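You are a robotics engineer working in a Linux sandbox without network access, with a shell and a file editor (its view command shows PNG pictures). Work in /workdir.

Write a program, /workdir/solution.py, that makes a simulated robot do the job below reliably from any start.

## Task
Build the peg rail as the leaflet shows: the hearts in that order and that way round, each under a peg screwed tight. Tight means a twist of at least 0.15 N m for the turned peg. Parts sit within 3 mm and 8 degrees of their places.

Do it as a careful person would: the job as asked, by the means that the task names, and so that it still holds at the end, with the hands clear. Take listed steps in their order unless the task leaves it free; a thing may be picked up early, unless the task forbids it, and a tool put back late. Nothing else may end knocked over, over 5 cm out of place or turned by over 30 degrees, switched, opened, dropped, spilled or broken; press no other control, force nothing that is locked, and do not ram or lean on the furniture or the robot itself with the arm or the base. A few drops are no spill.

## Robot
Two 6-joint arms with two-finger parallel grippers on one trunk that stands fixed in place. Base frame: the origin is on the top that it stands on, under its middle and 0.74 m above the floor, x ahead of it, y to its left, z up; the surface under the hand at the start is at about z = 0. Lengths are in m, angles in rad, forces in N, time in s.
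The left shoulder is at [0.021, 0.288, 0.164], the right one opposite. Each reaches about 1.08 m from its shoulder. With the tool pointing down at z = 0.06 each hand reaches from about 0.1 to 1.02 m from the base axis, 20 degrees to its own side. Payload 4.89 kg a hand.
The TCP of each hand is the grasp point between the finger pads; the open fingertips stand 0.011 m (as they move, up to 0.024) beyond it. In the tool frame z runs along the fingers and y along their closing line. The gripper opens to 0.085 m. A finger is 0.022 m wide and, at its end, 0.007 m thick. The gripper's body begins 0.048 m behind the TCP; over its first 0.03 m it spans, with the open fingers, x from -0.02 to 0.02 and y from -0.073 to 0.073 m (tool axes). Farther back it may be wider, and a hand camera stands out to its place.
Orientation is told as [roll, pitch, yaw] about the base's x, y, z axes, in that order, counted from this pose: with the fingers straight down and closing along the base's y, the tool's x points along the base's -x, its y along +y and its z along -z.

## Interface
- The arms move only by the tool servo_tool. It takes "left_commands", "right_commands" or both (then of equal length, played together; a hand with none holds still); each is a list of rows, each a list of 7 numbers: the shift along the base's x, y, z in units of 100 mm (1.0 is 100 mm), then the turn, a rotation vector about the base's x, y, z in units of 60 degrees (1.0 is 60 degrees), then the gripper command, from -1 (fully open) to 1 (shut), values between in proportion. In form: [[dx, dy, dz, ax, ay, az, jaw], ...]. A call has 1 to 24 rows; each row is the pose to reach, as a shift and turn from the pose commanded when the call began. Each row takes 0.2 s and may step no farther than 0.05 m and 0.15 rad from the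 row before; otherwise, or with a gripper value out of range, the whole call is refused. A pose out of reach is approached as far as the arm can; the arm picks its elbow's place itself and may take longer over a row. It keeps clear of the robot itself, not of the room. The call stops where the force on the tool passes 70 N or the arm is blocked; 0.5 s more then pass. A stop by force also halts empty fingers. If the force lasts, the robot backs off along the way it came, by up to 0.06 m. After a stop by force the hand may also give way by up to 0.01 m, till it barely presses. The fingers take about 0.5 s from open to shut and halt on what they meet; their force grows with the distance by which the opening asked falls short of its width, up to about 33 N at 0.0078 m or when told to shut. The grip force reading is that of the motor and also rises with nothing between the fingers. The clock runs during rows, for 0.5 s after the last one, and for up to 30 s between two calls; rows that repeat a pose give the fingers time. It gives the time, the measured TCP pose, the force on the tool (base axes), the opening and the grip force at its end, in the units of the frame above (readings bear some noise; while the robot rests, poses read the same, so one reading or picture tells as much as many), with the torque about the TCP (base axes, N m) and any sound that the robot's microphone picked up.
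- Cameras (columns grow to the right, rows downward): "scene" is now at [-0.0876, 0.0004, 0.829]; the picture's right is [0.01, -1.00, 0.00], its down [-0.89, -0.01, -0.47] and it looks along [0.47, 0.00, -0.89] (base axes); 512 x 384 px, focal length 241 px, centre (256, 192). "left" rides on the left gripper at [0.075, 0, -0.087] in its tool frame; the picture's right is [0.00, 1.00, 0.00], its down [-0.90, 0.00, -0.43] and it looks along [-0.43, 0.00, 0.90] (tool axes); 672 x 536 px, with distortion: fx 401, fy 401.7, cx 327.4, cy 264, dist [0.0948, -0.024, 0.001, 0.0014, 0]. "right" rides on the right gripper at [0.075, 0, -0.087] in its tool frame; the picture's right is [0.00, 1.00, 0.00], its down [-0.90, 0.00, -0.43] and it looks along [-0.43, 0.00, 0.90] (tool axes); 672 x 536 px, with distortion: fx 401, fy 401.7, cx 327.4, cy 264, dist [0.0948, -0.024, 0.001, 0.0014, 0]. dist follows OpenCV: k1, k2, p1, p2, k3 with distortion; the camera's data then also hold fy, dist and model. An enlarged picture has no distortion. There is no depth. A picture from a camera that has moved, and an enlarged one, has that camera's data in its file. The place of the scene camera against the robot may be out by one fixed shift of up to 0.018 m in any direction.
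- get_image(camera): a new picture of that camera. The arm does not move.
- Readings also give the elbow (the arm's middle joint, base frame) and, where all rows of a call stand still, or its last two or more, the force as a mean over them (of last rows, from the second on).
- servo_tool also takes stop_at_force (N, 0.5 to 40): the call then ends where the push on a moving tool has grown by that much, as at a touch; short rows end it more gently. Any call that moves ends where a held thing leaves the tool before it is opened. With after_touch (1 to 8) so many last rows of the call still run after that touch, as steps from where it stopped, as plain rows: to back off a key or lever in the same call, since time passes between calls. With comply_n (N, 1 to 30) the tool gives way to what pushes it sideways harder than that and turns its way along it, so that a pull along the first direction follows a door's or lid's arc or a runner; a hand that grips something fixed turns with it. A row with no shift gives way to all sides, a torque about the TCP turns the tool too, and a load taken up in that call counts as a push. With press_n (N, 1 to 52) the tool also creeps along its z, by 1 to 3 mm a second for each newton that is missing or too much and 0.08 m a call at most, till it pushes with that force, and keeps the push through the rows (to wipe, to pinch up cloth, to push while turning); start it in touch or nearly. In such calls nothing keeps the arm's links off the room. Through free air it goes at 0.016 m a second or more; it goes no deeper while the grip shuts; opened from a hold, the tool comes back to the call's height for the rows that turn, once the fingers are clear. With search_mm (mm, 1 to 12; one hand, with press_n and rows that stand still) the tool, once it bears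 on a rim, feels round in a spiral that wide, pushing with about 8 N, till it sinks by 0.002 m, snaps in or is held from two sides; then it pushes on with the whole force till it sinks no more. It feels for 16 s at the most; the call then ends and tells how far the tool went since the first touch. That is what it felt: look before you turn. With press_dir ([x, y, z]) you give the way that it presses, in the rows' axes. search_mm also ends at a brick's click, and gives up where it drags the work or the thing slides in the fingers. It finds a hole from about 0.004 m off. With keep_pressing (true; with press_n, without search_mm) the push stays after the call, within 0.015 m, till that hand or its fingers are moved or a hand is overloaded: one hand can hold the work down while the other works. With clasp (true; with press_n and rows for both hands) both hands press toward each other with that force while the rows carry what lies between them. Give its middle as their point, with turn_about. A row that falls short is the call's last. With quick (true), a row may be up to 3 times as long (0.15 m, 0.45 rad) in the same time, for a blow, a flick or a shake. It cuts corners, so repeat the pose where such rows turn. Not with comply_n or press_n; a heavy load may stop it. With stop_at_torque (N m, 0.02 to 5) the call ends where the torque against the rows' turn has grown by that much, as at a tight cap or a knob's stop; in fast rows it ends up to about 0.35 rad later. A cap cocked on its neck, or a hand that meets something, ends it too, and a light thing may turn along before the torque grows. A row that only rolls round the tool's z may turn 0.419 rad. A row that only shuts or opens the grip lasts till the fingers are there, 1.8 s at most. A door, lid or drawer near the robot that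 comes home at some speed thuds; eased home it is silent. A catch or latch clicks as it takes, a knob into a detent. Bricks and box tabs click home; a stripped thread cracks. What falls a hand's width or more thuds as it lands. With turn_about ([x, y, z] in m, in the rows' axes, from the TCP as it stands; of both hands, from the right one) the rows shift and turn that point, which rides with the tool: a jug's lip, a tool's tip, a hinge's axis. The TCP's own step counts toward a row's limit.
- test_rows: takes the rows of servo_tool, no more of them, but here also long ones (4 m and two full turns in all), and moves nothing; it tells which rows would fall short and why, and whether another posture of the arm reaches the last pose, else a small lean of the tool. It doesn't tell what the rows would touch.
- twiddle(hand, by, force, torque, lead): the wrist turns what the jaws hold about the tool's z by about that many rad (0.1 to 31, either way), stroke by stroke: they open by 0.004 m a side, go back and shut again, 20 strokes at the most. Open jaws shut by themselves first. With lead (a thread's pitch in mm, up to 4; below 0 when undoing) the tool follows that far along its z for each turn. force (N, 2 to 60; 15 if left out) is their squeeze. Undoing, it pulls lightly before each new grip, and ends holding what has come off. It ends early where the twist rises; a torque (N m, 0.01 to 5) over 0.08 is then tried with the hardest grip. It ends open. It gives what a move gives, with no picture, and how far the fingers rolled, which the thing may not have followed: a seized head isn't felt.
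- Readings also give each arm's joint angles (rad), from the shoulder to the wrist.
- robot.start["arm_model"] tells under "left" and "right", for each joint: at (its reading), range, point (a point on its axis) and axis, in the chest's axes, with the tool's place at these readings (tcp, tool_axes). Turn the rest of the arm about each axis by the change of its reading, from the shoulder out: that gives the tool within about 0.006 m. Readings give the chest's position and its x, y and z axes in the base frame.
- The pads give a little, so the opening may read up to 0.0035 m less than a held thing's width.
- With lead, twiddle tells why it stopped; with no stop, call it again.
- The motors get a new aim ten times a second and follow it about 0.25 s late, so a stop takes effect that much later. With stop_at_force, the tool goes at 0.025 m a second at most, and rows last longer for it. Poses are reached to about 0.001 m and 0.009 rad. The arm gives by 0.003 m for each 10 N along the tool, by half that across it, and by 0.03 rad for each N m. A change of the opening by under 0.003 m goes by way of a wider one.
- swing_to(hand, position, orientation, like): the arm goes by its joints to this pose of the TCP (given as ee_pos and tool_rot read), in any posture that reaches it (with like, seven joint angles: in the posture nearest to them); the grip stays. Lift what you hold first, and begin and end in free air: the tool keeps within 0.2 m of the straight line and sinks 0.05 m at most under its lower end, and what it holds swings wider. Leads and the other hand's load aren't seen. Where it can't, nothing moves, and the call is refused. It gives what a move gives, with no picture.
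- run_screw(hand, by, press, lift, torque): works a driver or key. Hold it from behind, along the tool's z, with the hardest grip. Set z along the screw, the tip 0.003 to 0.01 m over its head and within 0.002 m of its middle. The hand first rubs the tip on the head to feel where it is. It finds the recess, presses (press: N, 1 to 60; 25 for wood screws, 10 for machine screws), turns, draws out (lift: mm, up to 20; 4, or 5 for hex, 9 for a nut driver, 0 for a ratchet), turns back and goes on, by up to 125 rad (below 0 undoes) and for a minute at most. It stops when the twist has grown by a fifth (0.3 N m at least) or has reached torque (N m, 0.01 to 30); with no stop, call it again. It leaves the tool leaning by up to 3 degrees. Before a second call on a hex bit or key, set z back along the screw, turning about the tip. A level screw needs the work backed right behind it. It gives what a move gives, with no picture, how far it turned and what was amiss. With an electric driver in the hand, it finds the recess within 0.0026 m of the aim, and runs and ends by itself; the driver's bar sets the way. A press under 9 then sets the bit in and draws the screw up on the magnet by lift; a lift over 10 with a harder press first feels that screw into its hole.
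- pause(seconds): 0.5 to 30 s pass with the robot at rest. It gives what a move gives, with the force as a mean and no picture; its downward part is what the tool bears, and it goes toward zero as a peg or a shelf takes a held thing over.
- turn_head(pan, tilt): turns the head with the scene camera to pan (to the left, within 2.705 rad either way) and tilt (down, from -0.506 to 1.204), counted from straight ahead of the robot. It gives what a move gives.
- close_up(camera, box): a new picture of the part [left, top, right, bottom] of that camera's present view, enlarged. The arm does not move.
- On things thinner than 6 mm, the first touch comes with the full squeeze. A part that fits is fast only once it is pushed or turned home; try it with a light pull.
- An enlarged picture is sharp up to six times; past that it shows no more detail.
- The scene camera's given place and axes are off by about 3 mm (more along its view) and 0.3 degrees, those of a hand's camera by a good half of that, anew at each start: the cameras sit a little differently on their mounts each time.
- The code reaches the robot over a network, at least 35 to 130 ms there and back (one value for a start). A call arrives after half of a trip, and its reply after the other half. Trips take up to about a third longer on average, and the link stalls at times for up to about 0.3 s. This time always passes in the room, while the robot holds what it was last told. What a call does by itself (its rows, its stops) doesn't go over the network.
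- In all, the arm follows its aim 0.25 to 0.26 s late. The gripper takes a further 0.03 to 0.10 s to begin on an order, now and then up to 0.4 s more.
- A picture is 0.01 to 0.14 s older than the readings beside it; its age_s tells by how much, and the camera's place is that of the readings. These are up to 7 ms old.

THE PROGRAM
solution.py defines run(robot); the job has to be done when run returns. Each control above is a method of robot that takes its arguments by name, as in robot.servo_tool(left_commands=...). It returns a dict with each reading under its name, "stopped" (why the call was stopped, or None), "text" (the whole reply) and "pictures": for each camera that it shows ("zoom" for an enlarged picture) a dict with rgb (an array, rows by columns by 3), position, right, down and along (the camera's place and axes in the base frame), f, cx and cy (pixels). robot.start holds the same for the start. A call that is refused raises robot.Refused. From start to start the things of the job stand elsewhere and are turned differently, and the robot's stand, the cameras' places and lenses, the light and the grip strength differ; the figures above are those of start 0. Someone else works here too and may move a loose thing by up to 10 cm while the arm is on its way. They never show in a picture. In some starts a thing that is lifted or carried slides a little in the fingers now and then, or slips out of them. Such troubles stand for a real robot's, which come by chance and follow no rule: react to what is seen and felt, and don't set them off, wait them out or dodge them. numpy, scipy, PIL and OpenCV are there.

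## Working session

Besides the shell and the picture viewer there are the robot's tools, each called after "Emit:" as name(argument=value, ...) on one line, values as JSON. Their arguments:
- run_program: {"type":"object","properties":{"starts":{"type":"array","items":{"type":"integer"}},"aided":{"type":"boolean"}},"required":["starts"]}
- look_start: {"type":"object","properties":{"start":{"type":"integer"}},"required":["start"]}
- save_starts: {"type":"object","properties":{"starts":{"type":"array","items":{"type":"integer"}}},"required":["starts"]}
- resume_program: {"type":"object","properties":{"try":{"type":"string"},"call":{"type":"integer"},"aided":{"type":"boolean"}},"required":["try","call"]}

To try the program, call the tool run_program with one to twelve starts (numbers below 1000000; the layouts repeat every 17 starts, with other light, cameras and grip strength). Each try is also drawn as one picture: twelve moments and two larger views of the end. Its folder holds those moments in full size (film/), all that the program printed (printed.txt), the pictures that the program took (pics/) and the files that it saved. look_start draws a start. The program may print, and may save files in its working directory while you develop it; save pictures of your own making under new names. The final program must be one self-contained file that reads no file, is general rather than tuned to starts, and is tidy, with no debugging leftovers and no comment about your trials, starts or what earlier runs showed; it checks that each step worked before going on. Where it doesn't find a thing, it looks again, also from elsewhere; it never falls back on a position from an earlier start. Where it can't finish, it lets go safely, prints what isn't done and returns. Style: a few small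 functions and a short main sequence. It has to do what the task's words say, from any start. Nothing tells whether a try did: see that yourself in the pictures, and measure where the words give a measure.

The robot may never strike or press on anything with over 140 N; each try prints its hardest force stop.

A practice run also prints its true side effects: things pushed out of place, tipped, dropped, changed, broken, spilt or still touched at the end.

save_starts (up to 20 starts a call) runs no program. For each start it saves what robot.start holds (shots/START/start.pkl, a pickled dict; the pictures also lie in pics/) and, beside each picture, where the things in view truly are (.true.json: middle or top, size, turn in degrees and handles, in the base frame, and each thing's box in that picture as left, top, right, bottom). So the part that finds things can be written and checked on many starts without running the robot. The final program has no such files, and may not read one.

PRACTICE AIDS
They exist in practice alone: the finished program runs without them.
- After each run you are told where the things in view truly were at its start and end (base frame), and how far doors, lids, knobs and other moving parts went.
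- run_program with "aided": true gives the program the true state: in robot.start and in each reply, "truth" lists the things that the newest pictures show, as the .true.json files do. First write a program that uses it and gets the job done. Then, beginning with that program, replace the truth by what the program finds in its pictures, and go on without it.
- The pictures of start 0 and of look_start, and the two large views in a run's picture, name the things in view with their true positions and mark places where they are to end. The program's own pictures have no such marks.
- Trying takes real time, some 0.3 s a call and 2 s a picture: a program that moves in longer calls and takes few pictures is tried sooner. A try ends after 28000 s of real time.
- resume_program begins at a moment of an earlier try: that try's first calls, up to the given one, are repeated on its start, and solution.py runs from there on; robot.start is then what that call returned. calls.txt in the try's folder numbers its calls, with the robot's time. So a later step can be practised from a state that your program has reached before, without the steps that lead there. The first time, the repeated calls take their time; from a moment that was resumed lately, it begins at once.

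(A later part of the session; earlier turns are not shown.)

View /workdir/runs/024_start58/leaf.png

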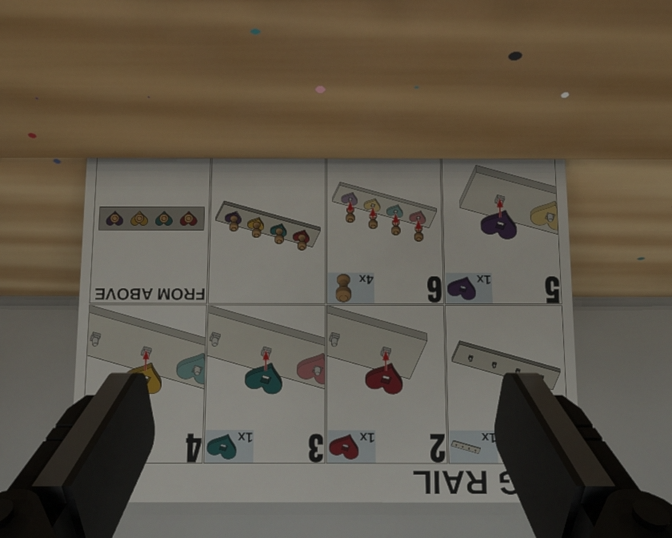

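```bash
cd /workdir; ls; ls dev; wc -l dev/main.py; sed -n 1,380p dev/main.py
```

```text
dev
m.png
m1.png
m2.png
mont.py
pics
runs
shots
solution.py
start0
arm.py
build.sh
cam.py
crop.py
dbg.py
drops.py
ds.py
ed.py
exp1.py
f.sh
lib0.py
main.py
main_mid.py
main_v1.py
main_v2.py
main_v3.py
main_v4.py
main_v5.py
mounts.pkl
o2.txt
pegS.pkl
see.py
t_acc.py
t_arm.py
t_cal.py
t_crit.py
t_find.py
t_find2.py
t_flat.py
t_geo.py
t_gr.py
t_held.py
t_held2.py
t_id.py
t_leaf.py
t_main.py
t_parts.py
t_pegheld.py
t_surv.py
t_tilt.py
t_view.py
t_x.py
tail.py
v.py
x1.py
xdrop.py
1057 dev/main.py
"""Builds the peg rail: reads the leaflet, sets the hearts on their studs and screws a peg tight on each.

A pose is a 4 x 4 matrix in the base frame. A hand's pose is the identity when its fingers point down and
close along y. A part's origin is the middle of its hole on its underside; a heart's tip points along -y.
"""
from collections import namedtuple
from contextlib import suppress
from itertools import product

import cv2
import numpy as np
from scipy.spatial.distance import cdist
from scipy.spatial.transform import Rotation

# The kit: lengths in m, outlines and profiles in mm.
MM = 0.001
BOARD_Z, BATTEN_Z, RAIL_Z = 0.021, 0.031, 0.037
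SLABS = ((0, 0.036, 0.16, RAIL_Z), (0, 0.048, 0.11, BATTEN_Z), (0, 0.02, 0.172, BATTEN_Z),
         (0.04, 0.15, 0.36, BOARD_Z))  # rail, battens, board: middle's x, half sizes in x and y, top
STUDS = (0.1125, 0.0375, -0.0375, -0.1125)
STUD_HEIGHT, HEART_HEIGHT, PEG_WIDTH, THREAD_PITCH = 0.0187, 0.010, 0.027, 1.25
HALF_HEART = np.array([(0, -22.5), (0.7, -22.3), (1.25, -21.85), (2.27, -20.17), (5.4, -16.5), (10.3, -12), (18, -5.3),
                       (22.2, -0.65), (24.85, 4), (25.8, 8.7), (24.85, 13.55), (22.25, 17.4), (18, 20.4),
                       (13.3, 21.55), (9.2, 21.1), (5.65, 19.35), (2.65, 16.55), (1.1, 14.15), (0, 13.67)])
PEG_PROFILE = [(0, 11.4), (5.4, 11.4), (11.4, 7.9), (20.5, 6.8), (30.7, 7.4), (37, 13.3), (49.5, 13.3), (54, 6.5)]
COLOURS = ("red", "yellow", "teal", "purple")
PAINTS = {"red": (354, 0.70, 0.25), "yellow": (45, 0.70, 0.15), "teal": (185, 0.58, 0.25),
          "purple": (272, 0.45, 0.25), "peg": (30, 0.43, 0.25)}  # hue, saturation, tolerance

# Where the fingers can close on a part: place in mm, turn in degrees, width, awkwardness, leans in degrees.
HEART_HOLDS = [((0, 8.7, 5), (0, 0, 90), 0.0516, 0, (0, 15, 30, 45)),
               ((4.7, 3.5, 5), (0, 0, -44), 0.0443, 0, (0, 15, 30, 45)),
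               ((-4.7, 3.5, 5), (0, 0, 44), 0.0443, 0, (0, 15, 30, 45)),
               ((0, -0.6, 5), (0, 0, 0), 0.0438, 0.6, (0, 15, 30)),
               ((0, 0, 5), (90, 0, 0), HEART_HEIGHT, 5, (0, 135))]
PEG_HOLDS = [*[((0, 0, 43.3), (0, 0, yaw), PEG_WIDTH, 0, (0, 30, 45, 60, 90)) for yaw in range(0, 180, 30)],
             ((0, 0, 21), (0, 0, 0), 0.0173, 0.5, (90,)),
             ((0, 0, 27), (90, 0, 0), 0.054, 1, (90,))]

# How far a pose may be off before a fit: shifts along and turns about x, y, z.
LEVEL = (0.003, 0.003, 0, 0, 0, 0.1)
FREE = (0.003, 0.003, 0.01, 0.2, 0.2, 0.1)
IN_HAND = (0.003, 0.002, 0.003, 0.05, 0.1, 0.05)
MOUNT = (0.002, 0.002, 0.002, 0.004, 0.004, 0.004)

# The share of a heart's and of a peg's outline that has to lie on edges: at the least, and to leave no doubt.
SEEN, SURE = (0.45, 0.33), (0.7, 0.55)

TOUCH_FORCE, PRESS_FORCE, TIGHT_TORQUE, PRE_TURN = 5, 5, 0.25, 4.6
ARM_GIVE = np.array([0.15, 0.15, 0.3]) * MM  # for each newton
WRIST_HEIGHT, JOINT_RADIUS = 0.24, 0.075
ATTEMPTS = 8

Part = namedtuple("Part", "name frame")
Grasp = namedtuple("Grasp", "hand part held width")  # held: the part's pose in the hand's frame


class Trouble(Exception):
    """A step did not work."""


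# Geometry

def pose(position=(0, 0, 0), roll=0, pitch=0, yaw=0):
    frame = np.eye(4)
    frame[:3, :3] = Rotation.from_euler("xyz", (roll, pitch, yaw)).as_matrix()
    frame[:3, 3] = position
    return frame


def coordinates(frame):
    """x, y, z, roll, pitch and yaw of a pose."""
    return np.r_[frame[:3, 3], Rotation.from_matrix(frame[:3, :3]).as_euler("xyz")]


def up(height):
    return pose((0, 0, height))


def at_height(frame, z):
    return up(z - frame[2, 3]) @ frame


def nudge(frame, change):
    """The pose shifted by change[:3] and turned about its own origin by change[3:], in the outer axes."""
    moved = pose((0, 0, 0), *change[3:]) @ frame
    moved[:3, 3] = frame[:3, 3] + change[:3]
    return moved


def apart(a, b):
    return np.linalg.norm(a[:3, 3] - b[:3, 3])


def tilt(frame):
    return np.arccos(np.clip(frame[2, 2], -1, 1))


def carry(frame, points):
    return np.asarray(points) @ frame[:3, :3].T + frame[:3, 3]


def unit(vectors):
    return vectors / (np.linalg.norm(vectors, axis=-1, keepdims=True) + 1e-12)


def circle(step):
    """Angles all the way round, so many degrees apart."""
    return np.radians(range(0, 360, step))


def grid(xs, ys, zs=(0,)):
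    return np.stack(np.meshgrid(xs, ys, zs, indexing="ij"), -1).reshape(-1, 3)


def resample(line, step):
    line = np.asarray(line, float)
    cuts = np.ceil(np.linalg.norm(np.diff(line, axis=0), axis=1) / step).astype(int)
    return np.vstack([np.linspace(a, b, n, endpoint=False) for a, b, n in zip(line, line[1:], cuts)] + [line[-1]])


def rectangle(a, b, step):
    return resample([(a, b), (-a, b), (-a, -b), (a, -b), (a, b)], step)[:-1]


def loft(outline, profile):
    """A solid as a stack of rings: the outline, scaled at each (height, scale) of the profile."""
    return np.array([np.c_[outline * scale, np.full(len(outline), height)] for height, scale in profile]) * MM


# A shape is a list of solids.
inv = np.linalg.inv
CIRCLE = np.array([(np.cos(t), np.sin(t)) for t in circle(8)])
HEART_LINE = resample(np.vstack([HALF_HEART, HALF_HEART[-2::-1] * (-1, 1)]), 2)[:-1]
HEART = [loft(HEART_LINE, [(0, 0), (0, 1), (10, 1), (10, 0)]),
         loft(rectangle(5.8, 5.8, 2), [(10, 1.1), (10, 1), (9.9, 0.97)])]
PEG = [loft(CIRCLE, [(0, 0), *resample(PEG_PROFILE, 2), (54, 0)])]
SHANK = loft(CIRCLE, [*resample([(10, 4), (17.5, 4), (18.7, 3)], 1), (18.7, 0)])
FOOT = loft(rectangle(5.45, 5.45, 1), [(0, 0), (0, 1), (6, 1), (7.5, 0.75)])
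PLANK = loft(rectangle(35.8, 159.8, 4), [(-3, 1), (-1.5, 1), (-1.5, 0)])
LYING = pose((0, 0, 0.0114), pitch=1.52)  # a peg on its side, its head toward x
PAGE = pose((0.19, 0, -RAIL_Z), pitch=np.radians(-63))  # the leaflet's foot on the rail's frame, x up the page


def shape_of(name):
    return PEG if name == "peg" else HEART


def rail_shape(hearts=0, pegs=0):
    """What shows of the rail with so many hearts and pegs on it."""
    return [PLANK] + [FOOT + (0, y, 0) for y in STUDS[hearts:]] + [SHANK + (0, y, 0) for y in STUDS[pegs:]]


def ground(rail, points, inset=0):
    """The height of the rail, the jig or the table under the points."""
    x, y, _ = carry(inv(rail), points).T
    return np.max([top * (abs(x - middle) < a - inset) * (abs(y) < b - inset) for middle, a, b, top in SLABS], axis=0)


def visible_edges(shape, eye):
    """Middles and spans of the shape's outlines and creases as seen from eye, all in the shape's frame."""
    middles, spans, discs = [], [], []
    for rings in shape:
        around, rise = np.roll(rings, -1, 1) - rings, np.diff(rings, axis=0)
        normal = unit(np.cross(around[1:] + around[:-1], rise + np.roll(rise, -1, 1)))
        front = (normal * (eye - rings[1:])).sum(-1) > 0
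        bend = (normal[1:] * normal[:-1]).sum(-1)
        crease = (bend < 0.88) & (bend > 0.2)
        rim, side = (front[1:] != front[:-1]) | (front[1:] & crease), front != np.roll(front, 1, 1)
        middles += [(rings + around / 2)[1:-1][rim], (rings[:-1] + rise / 2)[side]]
        spans += [around[1:-1][rim], rise[side]]
        if rings.shape[1] == len(CIRCLE):
            discs += list(np.c_[rings.mean(1), rings[:, 0, 0] - rings[..., 0].mean(1)])
    middles, spans, discs = np.vstack(middles), np.vstack(spans), np.reshape(discs, (-1, 4))
    rays = eye - middles
    share = (discs[:, 2] - middles[:, 2:]) / rays[:, 2:]
    off_axis = np.linalg.norm(middles[:, None, :2] + share[..., None] * rays[:, None, :2] - discs[:, :2], axis=-1)
    seen = ~((share > 1e-3) & (off_axis < discs[:, 3] - 0.1 * MM)).any(1)
    return middles[seen], spans[seen]


# Seeing

def camera_pose(picture):
    frame = pose(picture["position"])
    frame[:3, :3] = np.transpose([picture[axis] for axis in ("right", "down", "along")])
    return frame


class View:
    """A picture with its camera's pose, the edges in it and its colours."""

    def __init__(self, picture, frame, white=1.0):
        self.frame, self.rgb = frame, picture["rgb"]
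        self.focal = np.array([picture["f"], picture.get("fy", picture["f"])])
        self.centre = np.array([picture["cx"], picture["cy"]]) - 0.5
        self.dist = np.array(picture.get("dist", np.zeros(5)), float)
        smooth = cv2.GaussianBlur(self.rgb.astype(np.float32), (0, 0), 1)
        dy, dx = np.gradient(smooth - cv2.GaussianBlur(smooth, (0, 0), 4), axis=(0, 1))
        xx, yy, xy = (dx * dx).sum(-1), (dy * dy).sum(-1), (dx * dy).sum(-1)
        scale = xx + yy + 2 * np.median(xx + yy) + 1e-3
        self.edges = np.dstack([(xx - yy) / scale, 2 * xy / scale, np.sqrt(xx + yy)])
        hue, saturation, value = cv2.split(cv2.cvtColor(np.float32(smooth / white), cv2.COLOR_RGB2HSV))
        self.chroma = saturation * np.exp(1j * np.radians(hue)) * (value > 0.1)

    def project(self, points):
        local = carry(inv(self.frame), points)
        x, y = np.moveaxis(np.clip(local[..., :2] / np.maximum(local[..., 2:], MM), -1.3, 1.3), -1, 0)
        k1, k2, p1, p2, k3 = self.dist
        r2 = x * x + y * y
        gain = 1 + r2 * (k1 + r2 * (k2 + r2 * k3))
        bent = [x * gain + 2 * p1 * x * y + p2 * (r2 + 2 * x * x), y * gain + p1 * (r2 + 2 * y * y) + 2 * p2 * x * y]
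        return np.stack(bent, -1) * self.focal + self.centre

    def on_plane(self, pixels, z):
        flat = (np.reshape(pixels, (-1, 1, 2)) - self.centre) / self.focal
        flat = cv2.undistortPoints(flat, np.eye(3), self.dist)[:, 0]
        rays = np.c_[flat, np.ones(len(flat))] @ self.frame[:3, :3].T
        return self.frame[:3, 3] + rays * (z - self.frame[2, 3]) / np.minimum(rays[:, 2:], -0.05)

    def sample(self, image, points):
        """The image at an array (rows by columns) of points; 0 outside the picture."""
        return cv2.remap(image, np.float32(self.project(points)), None, cv2.INTER_LINEAR)

    def paint(self, name):
        hue, saturation, tolerance = PAINTS[name]
        return np.float32(np.abs(self.chroma - saturation * np.exp(1j * np.radians(hue))) < tolerance)

    def outline(self, shape, frame):
        """Points on the shape's visible edges, with the edges' normals and lengths in the picture."""
        middles, spans = visible_edges(shape, carry(inv(frame), self.frame[:3, 3]))
        along = self.project(carry(frame, middles + spans / 2)) - self.project(carry(frame, middles - spans / 2))
        return carry(frame, middles), unit(along[:, ::-1] * (1, -1)), np.linalg.norm(along, axis=1)

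    def edge_match(self, pixels, normals):
        """For a row of pixels per normal: how well the picture's edges agree with it (-1 to 1), and their steepness."""
        field = cv2.remap(self.edges, np.float32(pixels), None, cv2.INTER_LINEAR)
        x, y = normals.T[..., None]
        return field[..., 0] * (x * x - y * y) + field[..., 1] * 2 * x * y, field[..., 2]


def edge_terms(view, shape, frame, reach):
    """For each outline point: the offsets and strengths of the edges within reach pixels of it, its length,
    and how it shifts with the shape's pose and with the camera's mount."""
    points, normals, lengths = view.outline(shape, frame)
    steps = np.arange(-reach - 1, reach + 2)
    match, steep = view.edge_match(view.project(points)[:, None] + steps[:, None] * normals[:, None], normals)
    before, here, after = steep[:, :-2], steep[:, 1:-1], steep[:, 2:]
    peak = (here > before) & (here >= after) & (np.minimum(before, after) > 0)
    offsets = steps[1:-1] + peak * 0.5 * (before - after) / np.minimum(before - 2 * here + after, -1e-9)
    strengths = peak * np.maximum(match[:, 1:-1], 0) ** 2 * np.sqrt(here / (here.max(1, keepdims=True) + 1e-9))
    local = carry(inv(view.frame), points)
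    slope = np.c_[normals, -(normals * local[:, :2]).sum(1) / local[:, 2]] * view.focal[0] / local[:, 2:]
    outer = slope @ view.frame[:3, :3].T
    shifts = np.c_[outer, np.cross(points - frame[:3, 3], outer), -slope, -np.cross(local, slope)]
    return offsets, strengths, np.minimum(lengths, 4), shifts


def fit(views, shape, frame, spread, reach=8):
    """The pose that lays the shape's edges on those of the views. If spread has twelve values,
    the views' common camera mount is corrected too."""
    spread, total = np.r_[spread, np.zeros(12 - len(spread))], np.zeros(12)
    for reach in (reach, reach // 2 + 2, 4, 3):
        terms = [edge_terms(view, shape, frame, reach) for view in views]
        offsets, strengths, lengths, shifts = map(np.concatenate, zip(*terms))
        shifts, step = shifts * spread, np.zeros(12)
        for width in np.geomspace(reach / 2, 0.9, 12):
            weights = strengths * np.exp(-0.5 * ((offsets - (shifts @ step)[:, None]) / width) ** 2)
            weights *= (lengths / (weights.sum(1) + 0.15))[:, None] / (4 * width ** 2)
            step = np.linalg.solve(shifts.T * weights.sum(1) @ shifts + np.eye(12),
                                   shifts.T @ (weights * offsets).sum(1) - total)
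        total += step
        frame = nudge(frame, (step * spread)[:6])
        for view in views:
            view.frame = view.frame @ nudge(np.eye(4), (step * spread)[6:])
    return frame


def agreement(view, shape, frame):
    """The share of the shape's outline that lies on edges of the picture."""
    offsets, strengths, lengths, _ = edge_terms(view, shape, frame, 3)
    return (strengths * (np.abs(offsets) < 1.5)).max(1) @ lengths / (lengths.sum() + 1e-9)


def has_colour(view, name, frame):
    body = grid((-5, 5), (-5, 5), (5, 25, 45)) if name == "peg" else grid((-19, -15, 15, 19), (6, 10, 14), (10,))
    return view.sample(view.paint(name), carry(frame, body * MM)[None]).mean() > 0.6


def shows(view, name, frame):
    """Whether the picture shows this part at this pose."""
    return has_colour(view, name, frame) and agreement(view, shape_of(name), frame) > SEEN[name == "peg"]


def scan(view, shape, frame):
    """The best edge match among the pose's level shifts of up to about 22 pixels, and the pose that has it."""
    steps = np.arange(-22, 23, 2) * apart(frame, view.frame) / view.focal[0]
    shifts = grid(steps, steps)
    points, normals, lengths = view.outline(shape, frame)
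    some = np.searchsorted(np.cumsum(lengths), np.linspace(0, lengths.sum(), 70, endpoint=False))
    scores = view.edge_match(view.project(points[some, None] + shifts), normals[some])[0].mean(0)
    return scores.max(), pose(shifts[scores.argmax()]) @ frame


def ranked(view, shape, frames):
    return [frame for _, frame in sorted((scan(view, shape, frame) for frame in frames), key=lambda hit: -hit[0])]


def unburied(view, rail, part):
    """The part's pose, drawn toward the camera until it is no longer in the ground."""
    points, toward = points_of(part), unit(view.frame[:3, 3] - part.frame[:3, 3])
    for shift in np.arange(0, 0.04, MM)[:, None] * toward:
        if (points[:, 2] + shift[2] > ground(rail, points + shift, inset=0.002) - 0.5 * MM).all():
            break
    return pose(shift) @ part.frame


def refine(view, rail, name, guess):
    """The pose near the guess, raised or tilted only if the picture clearly says so, and its agreement."""
    level = fit([view], shape_of(name), guess, LEVEL)
    free = fit([view], shape_of(name), level, FREE)
    free = fit([view], shape_of(name), unburied(view, rail, Part(name, free)), LEVEL, 4)
    scores = [agreement(view, shape_of(name), frame) for frame in (level, free)]
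    return (free, scores[1]) if scores[1] > scores[0] + 0.1 else (level, scores[0])


def resting(view, rail, pixel, posture, anchor):
    """The pose of a part that rests on the ground in this posture, with its anchor point showing at the pixel."""
    point = carry(posture, anchor)
    place = view.on_plane(pixel, BOARD_Z + point[2])[0]
    return pose(view.on_plane(pixel, ground(rail, place) + point[2])[0] - point) @ posture


def postures(name):
    """The ways in which a part may come to rest, each with the points of it that may have caught the eye."""
    if name == "peg":
        lying = [pose(yaw=yaw) @ LYING for yaw in circle(15)]
        return product([np.eye(4)] + lying, grid((0,), (0,), (0.012, 0.028, 0.043)))
    leaning = [pose((0, 0, 0.024 * np.sin(lean)), pitch=lean, yaw=side) @ pose(yaw=spin)
               for lean, side, spin in product((0.35, 0.75, 1.5), circle(40), circle(20))]
    return product(leaning, [(0, 0.002, 0.005)])


def identify(view, rail, name, guess):
    """The part that shows about where the guess has it, in the posture that fits best; None if it isn't there."""
    frame, score = refine(view, rail, name, guess)
    if score < SURE[name == "peg"]:
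        pixel = view.project(middle(Part(name, frame)))
        others = ranked(view, shape_of(name), [resting(view, rail, pixel, *way) for way in postures(name)])
        other, better = max((refine(view, rail, name, other) for other in others[:6]), key=lambda hit: hit[1])
        frame = other if better > score + 0.08 else frame
    if name != "peg" and tilt(frame) > 1.2 and frame[:3, 2] @ (rail - frame)[:3, 3] < 0:
        frame = frame @ pose((0, 0, HEART_HEIGHT), pitch=np.pi)  # a heart on edge is taken from the roomier side
    return Part(name, frame) if shows(view, name, frame) else None


def heart_guesses(view, rail, colour):
    """A flat heart for each patch of this colour and about its size in front of the leaflet."""
    _, _, stats, centres = cv2.connectedComponentsWithStats(np.uint8(view.paint(colour)))
    for pixels, centre, place in zip(stats[1:, cv2.CC_STAT_AREA], centres[1:], view.on_plane(centres, BOARD_Z)[1:]):
        area = pixels * (apart(pose(place), view.frame) / view.focal[0]) ** 2
        if 2e-4 < area < 5e-3 and carry(inv(rail @ PAGE), place)[2] > 0:
            flat = [resting(view, rail, centre, pose(yaw=yaw), (0, 0, 0.005)) for yaw in circle(12)]
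            yield ranked(view, HEART, flat)[0]


def peg_guesses(view, rail):
    """An upright peg on each stud, and wherever the picture has edges and a colour like one."""
    rows, columns = view.rgb.shape[:2]
    pixels = grid(range(20, columns, 40), range(20, rows, 36))[:, :2]
    pixels = pixels[carry(inv(rail @ PAGE), view.on_plane(pixels, BOARD_Z))[:, 2] > -0.03]
    guesses = ranked(view, PEG, [resting(view, rail, pixel, np.eye(4), (0, 0, 0.03)) for pixel in pixels])
    guesses = [rail @ pose((0, y, 0.014)) for y in STUDS] + guesses[:30]
    return [guess for guess in guesses if has_colour(view, "peg", guess)]


def find_parts(view, rail, known, thorough):
    """The known parts and the further ones in the view. A thorough search follows up faint signs too."""
    for name in [name for name in PAINTS if lacks(known, name)]:
        for guess in peg_guesses(view, rail) if name == "peg" else heart_guesses(view, rail, name):
```

```bash
cd /workdir; sed -n 380,760p dev/main.py
```

```text
        for guess in peg_guesses(view, rail) if name == "peg" else heart_guesses(view, rail, name):
            if not is_new(known, Part(name, guess)):
                continue
            if thorough or shows(view, name, refine(view, rail, name, guess)[0]):
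                part = identify(view, rail, name, guess)
                known = known + [part] if part and is_new(known, part) else known
    return known


def middle(part):
    return carry(part.frame, (0, 0, 0.03 if part.name == "peg" else 0.005))


def lacks(parts, name):
    """Whether the kit has more parts of this name than these."""
    return sum(part.name == name for part in parts) < (len(STUDS) if name == "peg" else 1)


def is_new(parts, part):
    gaps = [np.linalg.norm(middle(part) - middle(other)) for other in parts if other.name == part.name]
    return lacks(parts, part.name) and min(gaps, default=1) > 0.035


def counts(parts):
    """How many of the parts are hearts and how many pegs."""
    pegs = sum(part.name == "peg" for part in parts)
    return len(parts) - pegs, pegs


def flatten(view, image, plane, half_x, half_y, step):
    """The image laid out on a plane (rows along its x, columns along its y), and each cell's place in that plane."""
    xs, ys = np.arange(-half_x, half_x, step), np.arange(-half_y, half_y, step)
    cells = grid(xs, ys).reshape(len(xs), len(ys), 3)
    return view.sample(image, carry(plane, cells)), cells


def rough_rail(view):
    """The pose of a white bar of the rail's size, or None."""
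    plane, step = pose((0.4, 0, RAIL_Z)), 0.002
    rgb, cells = flatten(view, view.rgb, plane, 0.3, 0.6, step)
    whiteness = cv2.blur(rgb[..., 2] ** 2.0 / (rgb.max(-1) + 1.0), (3, 3))
    for level in np.linspace(0.85, 0.4, 10) * whiteness.max():
        mask = cv2.morphologyEx(np.uint8(whiteness > level), cv2.MORPH_OPEN, np.ones((5, 5)))
        for contour in cv2.findContours(mask, cv2.RETR_EXTERNAL, cv2.CHAIN_APPROX_SIMPLE)[0]:
            corners = cv2.boxPoints(cv2.minAreaRect(np.float32(cells[contour[:, 0, 1], contour[:, 0, 0], :2])))
            across, along = sorted(np.diff(corners[:3], axis=0), key=np.linalg.norm)
            size = np.linalg.norm([across, along], axis=1)
            if np.allclose(size, (0.072, 0.32), atol=0.015) and cv2.contourArea(contour) * step ** 2 > 0.019:
                return plane @ pose((*corners.mean(0), 0), yaw=-np.arctan(along[0] / along[1]))
    return None


def drawn_heart(scale, yaw):
    """A heart under its peg as the leaflet draws it from above, at scale cells a mm."""
    sheet = np.zeros((288, 288), np.float32)
    line = HEART_LINE @ pose(yaw=yaw)[:2, :2].T
    cv2.fillPoly(sheet, [np.int32(144 + 4 * line[:, ::-1])], 1)
    cv2.circle(sheet, (144, 144), 56, 0, -1)
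    return cv2.resize(sheet, None, fx=scale / 4, fy=scale / 4, interpolation=cv2.INTER_AREA)


def read_top_view(view, page):
    """(colour, yaw) of the hearts in the leaflet's view from above, from left to right; None if it doesn't show."""
    drawings = [(drawn_heart(scale, yaw), yaw)
                for scale in (0.6, 0.7, 0.8, 0.9) for yaw in np.radians((-180, -90, 0, 90))]
    hearts = []
    for colour in COLOURS:
        sheet, cells = flatten(view, view.paint(colour), page, 0.07, 0.11, 0.0004)
        misfits = [(cv2.matchTemplate(sheet, drawing, cv2.TM_SQDIFF) / drawing.sum(), len(drawing), yaw)
                   for drawing, yaw in drawings]
        misfit, size, yaw = min(misfits, key=lambda entry: entry[0].min())
        row, column = np.add(np.unravel_index(misfit.argmin(), misfit.shape), size // 2)
        hearts.append((*cells[row, column, 1::-1], misfit.min(), colour, yaw))
    ys, xs, misfits, colours, yaws = zip(*sorted(hearts, reverse=True))
    in_a_row = np.ptp(xs) < 0.003 and np.ptp(np.diff(ys)) < 0.003
    return list(zip(colours, yaws)) if in_a_row and max(misfits) < 0.7 else None


# Moving

def path(start, end, count):
    """So many poses that ease from one set of coordinates to another."""
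    shares = np.linspace(0, 1, count + 1)[1:, None]
    return [pose(c[:3], *c[3:]) for c in start + (end - start) * shares ** 2 * (3 - 2 * shares)]


class Arm:
    """Tells where the elbow and the wrist go, from the robot's own model of an arm."""

    def __init__(self, start, side, hand):
        model = start["arm_model"][side]
        self.points, self.axes = np.add(model["point"], start["chest position"]), np.array(model["axis"])
        self.angles, self.hand = np.array(model["at"]), hand

    def posture(self, angles):
        """The joints' places, their axes and the hand's pose."""
        motion, places, axes = np.eye(4), [], []
        for point, axis, turn in zip(self.points, self.axes, angles - self.angles):
            places.append(carry(motion, point))
            axes.append(motion[:3, :3] @ axis)
            rotation = cv2.Rodrigues(axis * turn)[0]
            motion = motion @ np.vstack([np.c_[rotation, point - rotation @ point], (0, 0, 0, 1)])
        return np.array(places), np.array(axes), motion @ self.hand

    def sweep(self, angles, frames):
        """The places of the elbow and the wrist joints as the hand runs through these poses."""
        swept = []
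        for frame in frames:
            for _ in range(5):
                places, axes, hand = self.posture(angles)
                miss = np.r_[(frame - hand)[:3, 3], cv2.Rodrigues((frame @ inv(hand))[:3, :3])[0][:, 0]]
                angles = angles + np.linalg.pinv(np.c_[np.cross(axes, hand[:3, 3] - places), axes].T, 1e-3) @ miss
            swept += [*places[3:6], carry(frame, (0, 0, WRIST_HEIGHT))]
        return np.array(swept)


class Hand:
    def __init__(self, robot, side):
        self.robot, self.side, self.sign = robot, side, 1 if side == "left" else -1
        self.easy_yaw, self.white, self.jaw, self.grasp = -0.6 * self.sign, 1.0, -1.0, None
        self.read(robot.start)
        self.arm = Arm(robot.start, side, self.frame)
        self.mount = inv(self.frame) @ camera_pose(robot.start["pictures"][side])

    def read(self, reply):
        """Takes the readings of a reply and returns why its call was stopped, if it was."""
        self.measured = np.r_[reply[self.side + "_ee_pos"], reply[self.side + "_tool_rot"]]
        self.frame, self.width = pose(self.measured[:3], *self.measured[3:]), reply[self.side + "_grip_width"]
        self.angles = np.array(reply[self.side + "_joint angles"])
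        wound = self.sign * (self.angles[-1] - self.angles[0])
        self.measured[5] += 2 * np.pi * np.round((wound - self.measured[5]) / (2 * np.pi))
        self.aim, self.force = self.measured, reply.get(self.side + "_mean force", reply[self.side + "_ft_force"])
        return reply.get("stopped")

    def winding(self, frame):
        """How far the wrist is turned from the middle of its range at this pose."""
        return (coordinates(frame)[5] - self.easy_yaw + np.pi) % (2 * np.pi) - np.pi

    def coordinates(self, frame):
        return np.r_[coordinates(frame)[:5], self.easy_yaw + self.winding(frame)]

    def rows(self, frames, start):
        rows, turn = [], np.zeros(3)
        for frame in frames:
            short = Rotation.from_matrix((frame @ inv(start))[:3, :3]).as_rotvec(degrees=True)
            turn = min(short, short - 360 * unit(short), key=lambda way: np.linalg.norm(way - turn))
            rows.append(np.r_[(frame - start)[:3, 3] * 10, turn / 60, self.jaw].tolist())
        return {self.side + "_commands": rows}

    def follow(self, frames, **options):
        """Runs through the poses and returns why it stopped early, if it did."""
        start = pose(self.aim[:3], *self.aim[3:])
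        for first in range(0, len(frames), 22):
            leg = frames[first:first + 22]
            stopped = self.read(self.robot.servo_tool(**self.rows(leg, start), **options))
            if stopped:
                return stopped
            start = leg[-1]
        return None

    def move(self, target, step=0.045, **options):
        """Goes straight to the pose and returns why it stopped early, if it did."""
        end = self.coordinates(target)
        count = 1.5 * max(np.linalg.norm((end - self.aim)[:3]) / step, np.abs(end - self.aim)[3:].sum() / 0.135)
        stopped = self.follow(path(self.aim, end, int(count) + 2) + [target], **options)
        if stopped:
            return stopped
        if apart(self.frame, target) > 0.008 or np.abs(self.frame - target).max() > 0.1:
            raise Trouble(f"the {self.side} hand fell short")
        self.aim = end + 0.3 * (self.measured - end)  # rows count from the commanded pose, which readings scatter about
        return None

    def go(self, target, **options):
        stopped = self.move(target, **options)
        if stopped:
            raise Trouble(f"the {self.side} hand was stopped: {stopped}")

    def press(self, frames, **options):
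        """Runs through the poses while pushing down lightly, then eases off."""
        self.follow(frames, press_n=PRESS_FORCE, press_dir=[0, 0, -1], **options)
        self.load()
        self.aim = self.measured - np.r_[self.force * ARM_GIVE, 0, 0, 0]
        self.go(self.frame)

    def load(self):
        """The weight that the hand bears."""
        self.read(self.robot.pause(seconds=0.6))
        return -self.force[2]

    def reaches(self, targets, rail, obstacles):
        """Whether the hand gets to these poses one after the other, with the arm clear of things and walls."""
        corners = [self.aim] + [self.coordinates(target) for target in targets]
        frames = [frame for start, end in zip(corners, corners[1:]) for frame in path(start, end, 4)]
        joints = self.arm.sweep(self.angles, frames)
        x, y, z = carry(inv(rail), joints).T
        if x.max() > 0.24 or abs(y).max() > 0.6 or min(z.min(), cdist(joints, obstacles).min()) < JOINT_RADIUS:
            return False
        return "fall short" not in self.robot.test_rows(**self.rows(frames, self.frame))["text"]

    def open_to(self, width):
        self.jaw, aim = float(np.clip(1 - 2 * width / 0.085, -1, 1)), self.aim
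        if not self.follow([pose(aim[:3], *aim[3:])]):
            self.aim = aim

    def holds(self):
        return self.grasp is not None and self.width > 0.005

    def look(self, box=None):
        if box is None:
            picture = self.robot.get_image(camera=self.side)["pictures"][self.side]
        else:
            picture = self.robot.close_up(camera=self.side, box=box)["pictures"]["zoom"]
        return View(picture, self.frame @ self.mount, self.white)

    def rise(self, z):
        if self.frame[2, 3] < z - 0.005:
            self.go(at_height(self.frame, z))

    def park(self, rail):
        """Goes out of the way; if the other arm bars the straight line, farther out round it."""
        spot = above(rail, 0.2, self.sign * 0.38, 0.48)
        if apart(self.frame, spot) > 0.01:
            self.rise(0.2)
            try:
                self.go(spot)
            except Trouble:
                self.go(pose((spot[0, 3] - 0.05, self.frame[1, 3], 0.3), yaw=self.easy_yaw))
                self.go(spot)


def above(rail, x, y, z, **turn):
    """A hand's pose at height z over the place x, y of the rail's frame."""
    return at_height(rail, z) @ pose((x, y, 0), **turn)


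# Choosing a grasp

def fingertip(width):
    """How far the fingertips stand beyond the TCP at this opening."""
    return np.interp(width, (0.02, 0.04, 0.05, 0.06, 0.07, 0.085), (0.024, 0.0225, 0.021, 0.0188, 0.0162, 0.0107))


def opening(width):
    return width + (0.018 if width < 0.03 else 0.011)


def hand_boxes(width):
    """The room that a hand needs to grip this width, as lower and upper corners in x, |y| and z of its frame."""
    tip, half = fingertip(width), opening(width) / 2
    boxes = np.array([(-0.011, width / 2, -tip, 0.011, half + 0.007),            # pads
                      (-0.011, width / 2, 0.006 - tip, 0.011, half + 0.0137),    # fingers
                      (-0.02, 0, 0.04 - tip, 0.02, half + 0.027),                # knuckles
                      (-0.035, 0, 0.04, 0.035, 0.075),                           # body
                      (-0.095, 0, 0.07, 0.052, 0.05)])                           # camera
    return boxes[:, :3], np.c_[boxes[:, 3:], np.ones(len(boxes))]


def clearance(frame, width, rail, obstacles):
    """The least gap between the obstacle points and a hand that comes along its fingers to this pose."""
    lower, upper = hand_boxes(width)
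    corners = np.vstack([grid((a[0], b[0]), (-b[1], -a[1], a[1], b[1]), a[2:]) for a, b in zip(lower, upper)])
    corners = carry(frame, corners)
    if (corners[:, 2] < ground(rail, corners) + 0.5 * MM).any():
        return 0
    local = carry(inv(frame), obstacles)[:, None]
    local[..., 1] = np.abs(local[..., 1])
    return np.linalg.norm(np.maximum(np.maximum(lower - local, local - upper), 0), axis=-1).min()


def points_of(part):
    return carry(part.frame, shape_of(part.name)[0][1:-1, ::2].reshape(-1, 3))


def obstacle_points(rail, parts, floor):
    """Points on the parts, the rail, its studs, the jig and the leaflet, as far as they stand above the floor."""
    rims = [loft(rectangle(a / MM, b / MM, 3), [(0, 1)])[0] + (x, 0, top - RAIL_Z) for x, a, b, top in SLABS]
    studs = grid((-0.004, 0.004), np.add.outer(STUDS, (-0.004, 0.004)).ravel(), (STUD_HEIGHT,))
    leaflet = carry(PAGE, grid(np.arange(0, 0.3, 0.008), np.arange(-0.215, 0.22, 0.01)))
    points = np.vstack([carry(rail, np.vstack([*rims, studs, leaflet]))] + [points_of(part) for part in parts])
    return points[points[:, 2] > floor + 0.003]


def grips(name):
    """Ways to hold a part, as (its pose in the hand's frame, the width gripped, how awkward that is)."""
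    for point, turn, width, cost, leans in PEG_HOLDS if name == "peg" else HEART_HOLDS:
        for flip, lean in product((0, np.pi), np.unique(np.radians(np.outer(leans, (-1, 1))))):
            hand = pose(np.multiply(point, MM), *np.radians(turn)) @ pose(pitch=lean, yaw=flip)
            hand = hand @ up(fingertip(width) - max(0.006, 0.011 * np.cos(lean) ** 2))
            lowest = carry(hand, grid((-0.011, 0.011), (0,), (-fingertip(width),)))[:, 2].min()
            hand = up(max(0, 0.0018 - lowest)) @ hand
            yield inv(hand), width, cost + 3 * abs(lean)
            yield inv(hand @ up(0.003)), width, cost + 3 * abs(lean) + 2


def carrying_height(name):
    return 0.175 if name == "peg" else 0.13


def way_in(frame):
    """A hand's poses on its way to a grasp: clear of everything, and close enough for a last look."""
    return frame @ up(0.17), frame @ up(0.07)


# The job

class Job:
    def __init__(self, robot):
        self.robot, self.hands = robot, [Hand(robot, "left"), Hand(robot, "right")]
        self.rail, self.loose, self.built = pose((0.32, 0, RAIL_Z)), [], []
        self.attempt, self.chance = 1, np.random.default_rng(0)

    def obstacles(self, floor, but=None):
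        return obstacle_points(self.rail, self.built + [part for part in self.loose if part is not but], floor)

    def reaches(self, hand, targets):
        return hand.reaches(targets, self.rail, self.obstacles(0))

    def park(self):
        for hand in sorted(self.hands, key=lambda hand: hand.frame[2, 3]):
            hand.park(self.rail)


def find_rail(job):
    for hand in job.hands:
        hand.rise(0.45)
    picture = job.robot.get_image(camera="scene")["pictures"]["scene"]
    hint = rough_rail(View(picture, camera_pose(picture)))
    if hint is not None:
        job.rail = hint
    job.park()


def look_from(job, hand, spot):
    """The hand's view from this pose, or None if it can't get there."""
    if not job.reaches(hand, [spot]):
        return None
    hand.go(spot)
    return hand.look()


def calibrate(job, hand):
    """Finds the rail, and on it the white balance and the true mount of this hand's camera."""
    for x, y in product((0, 0.08, -0.06), (0, 0.12, -0.12)):
        views = [look_from(job, hand, above(job.rail, x, y, 0.32))]
        rail = views[0] and rough_rail(views[0])
        if rail is not None:
            break
    else:
        raise Trouble("the rail was not found")
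    paint = carry(rail, grid((-0.025, 0.025), np.linspace(-0.15, 0.15, 30)))
    hand.white = np.median(views[0].sample(views[0].rgb, paint[None])[0], axis=0)
    for yaw in (-1.7, 0, 1.7):
        hand.go(above(rail, 0, 0, 0.15, yaw=yaw))
        views.append(hand.look())
    rail = fit(views, [PLANK], rail, LEVEL + MOUNT, 16)
    job.rail = fit(views, rail_shape(), rail, LEVEL + MOUNT, 6)
    if agreement(views[2], rail_shape()[1:], job.rail) < 0.25:
        raise Trouble("the studs were not found")
    hand.mount = inv(hand.frame) @ views[-1].frame
    hand.park(job.rail)


def read_leaflet(job):
    """The hearts' colours and poses on the rail, in the order of the leaflet's steps."""
    for y, hand in product((-0.15, 0, 0.15), job.hands):
        page = job.rail @ PAGE @ pose((0.07, y, 0))
        hand.go(above(job.rail, 0.08, y / 3, 0.28, pitch=-0.45))
        u, v = np.clip(hand.look().project(page[:3, 3]), (135, 108), (537, 428)).astype(int).tolist()
        hearts = read_top_view(hand.look([u - 135, v - 108, u + 135, v + 108]), page)
        hand.park(job.rail)
        if hearts:
            return [Part(colour, pose((0, stud, 0), yaw=yaw)) for (colour, yaw), stud in zip(hearts, STUDS)]
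    raise Trouble("the leaflet could not be read")


def survey(job):
    """Finds the loose parts. Looks from more places until all parts of the kit are accounted for."""
    known = list(job.built)
    for x, y, pitch in ((0.015, 0.18, 0), (0.06, 0.08, 0), (-0.03, 0.1, 0.45), (0.015, 0.36, 0)):
        views = []
        for hand in job.hands:
```

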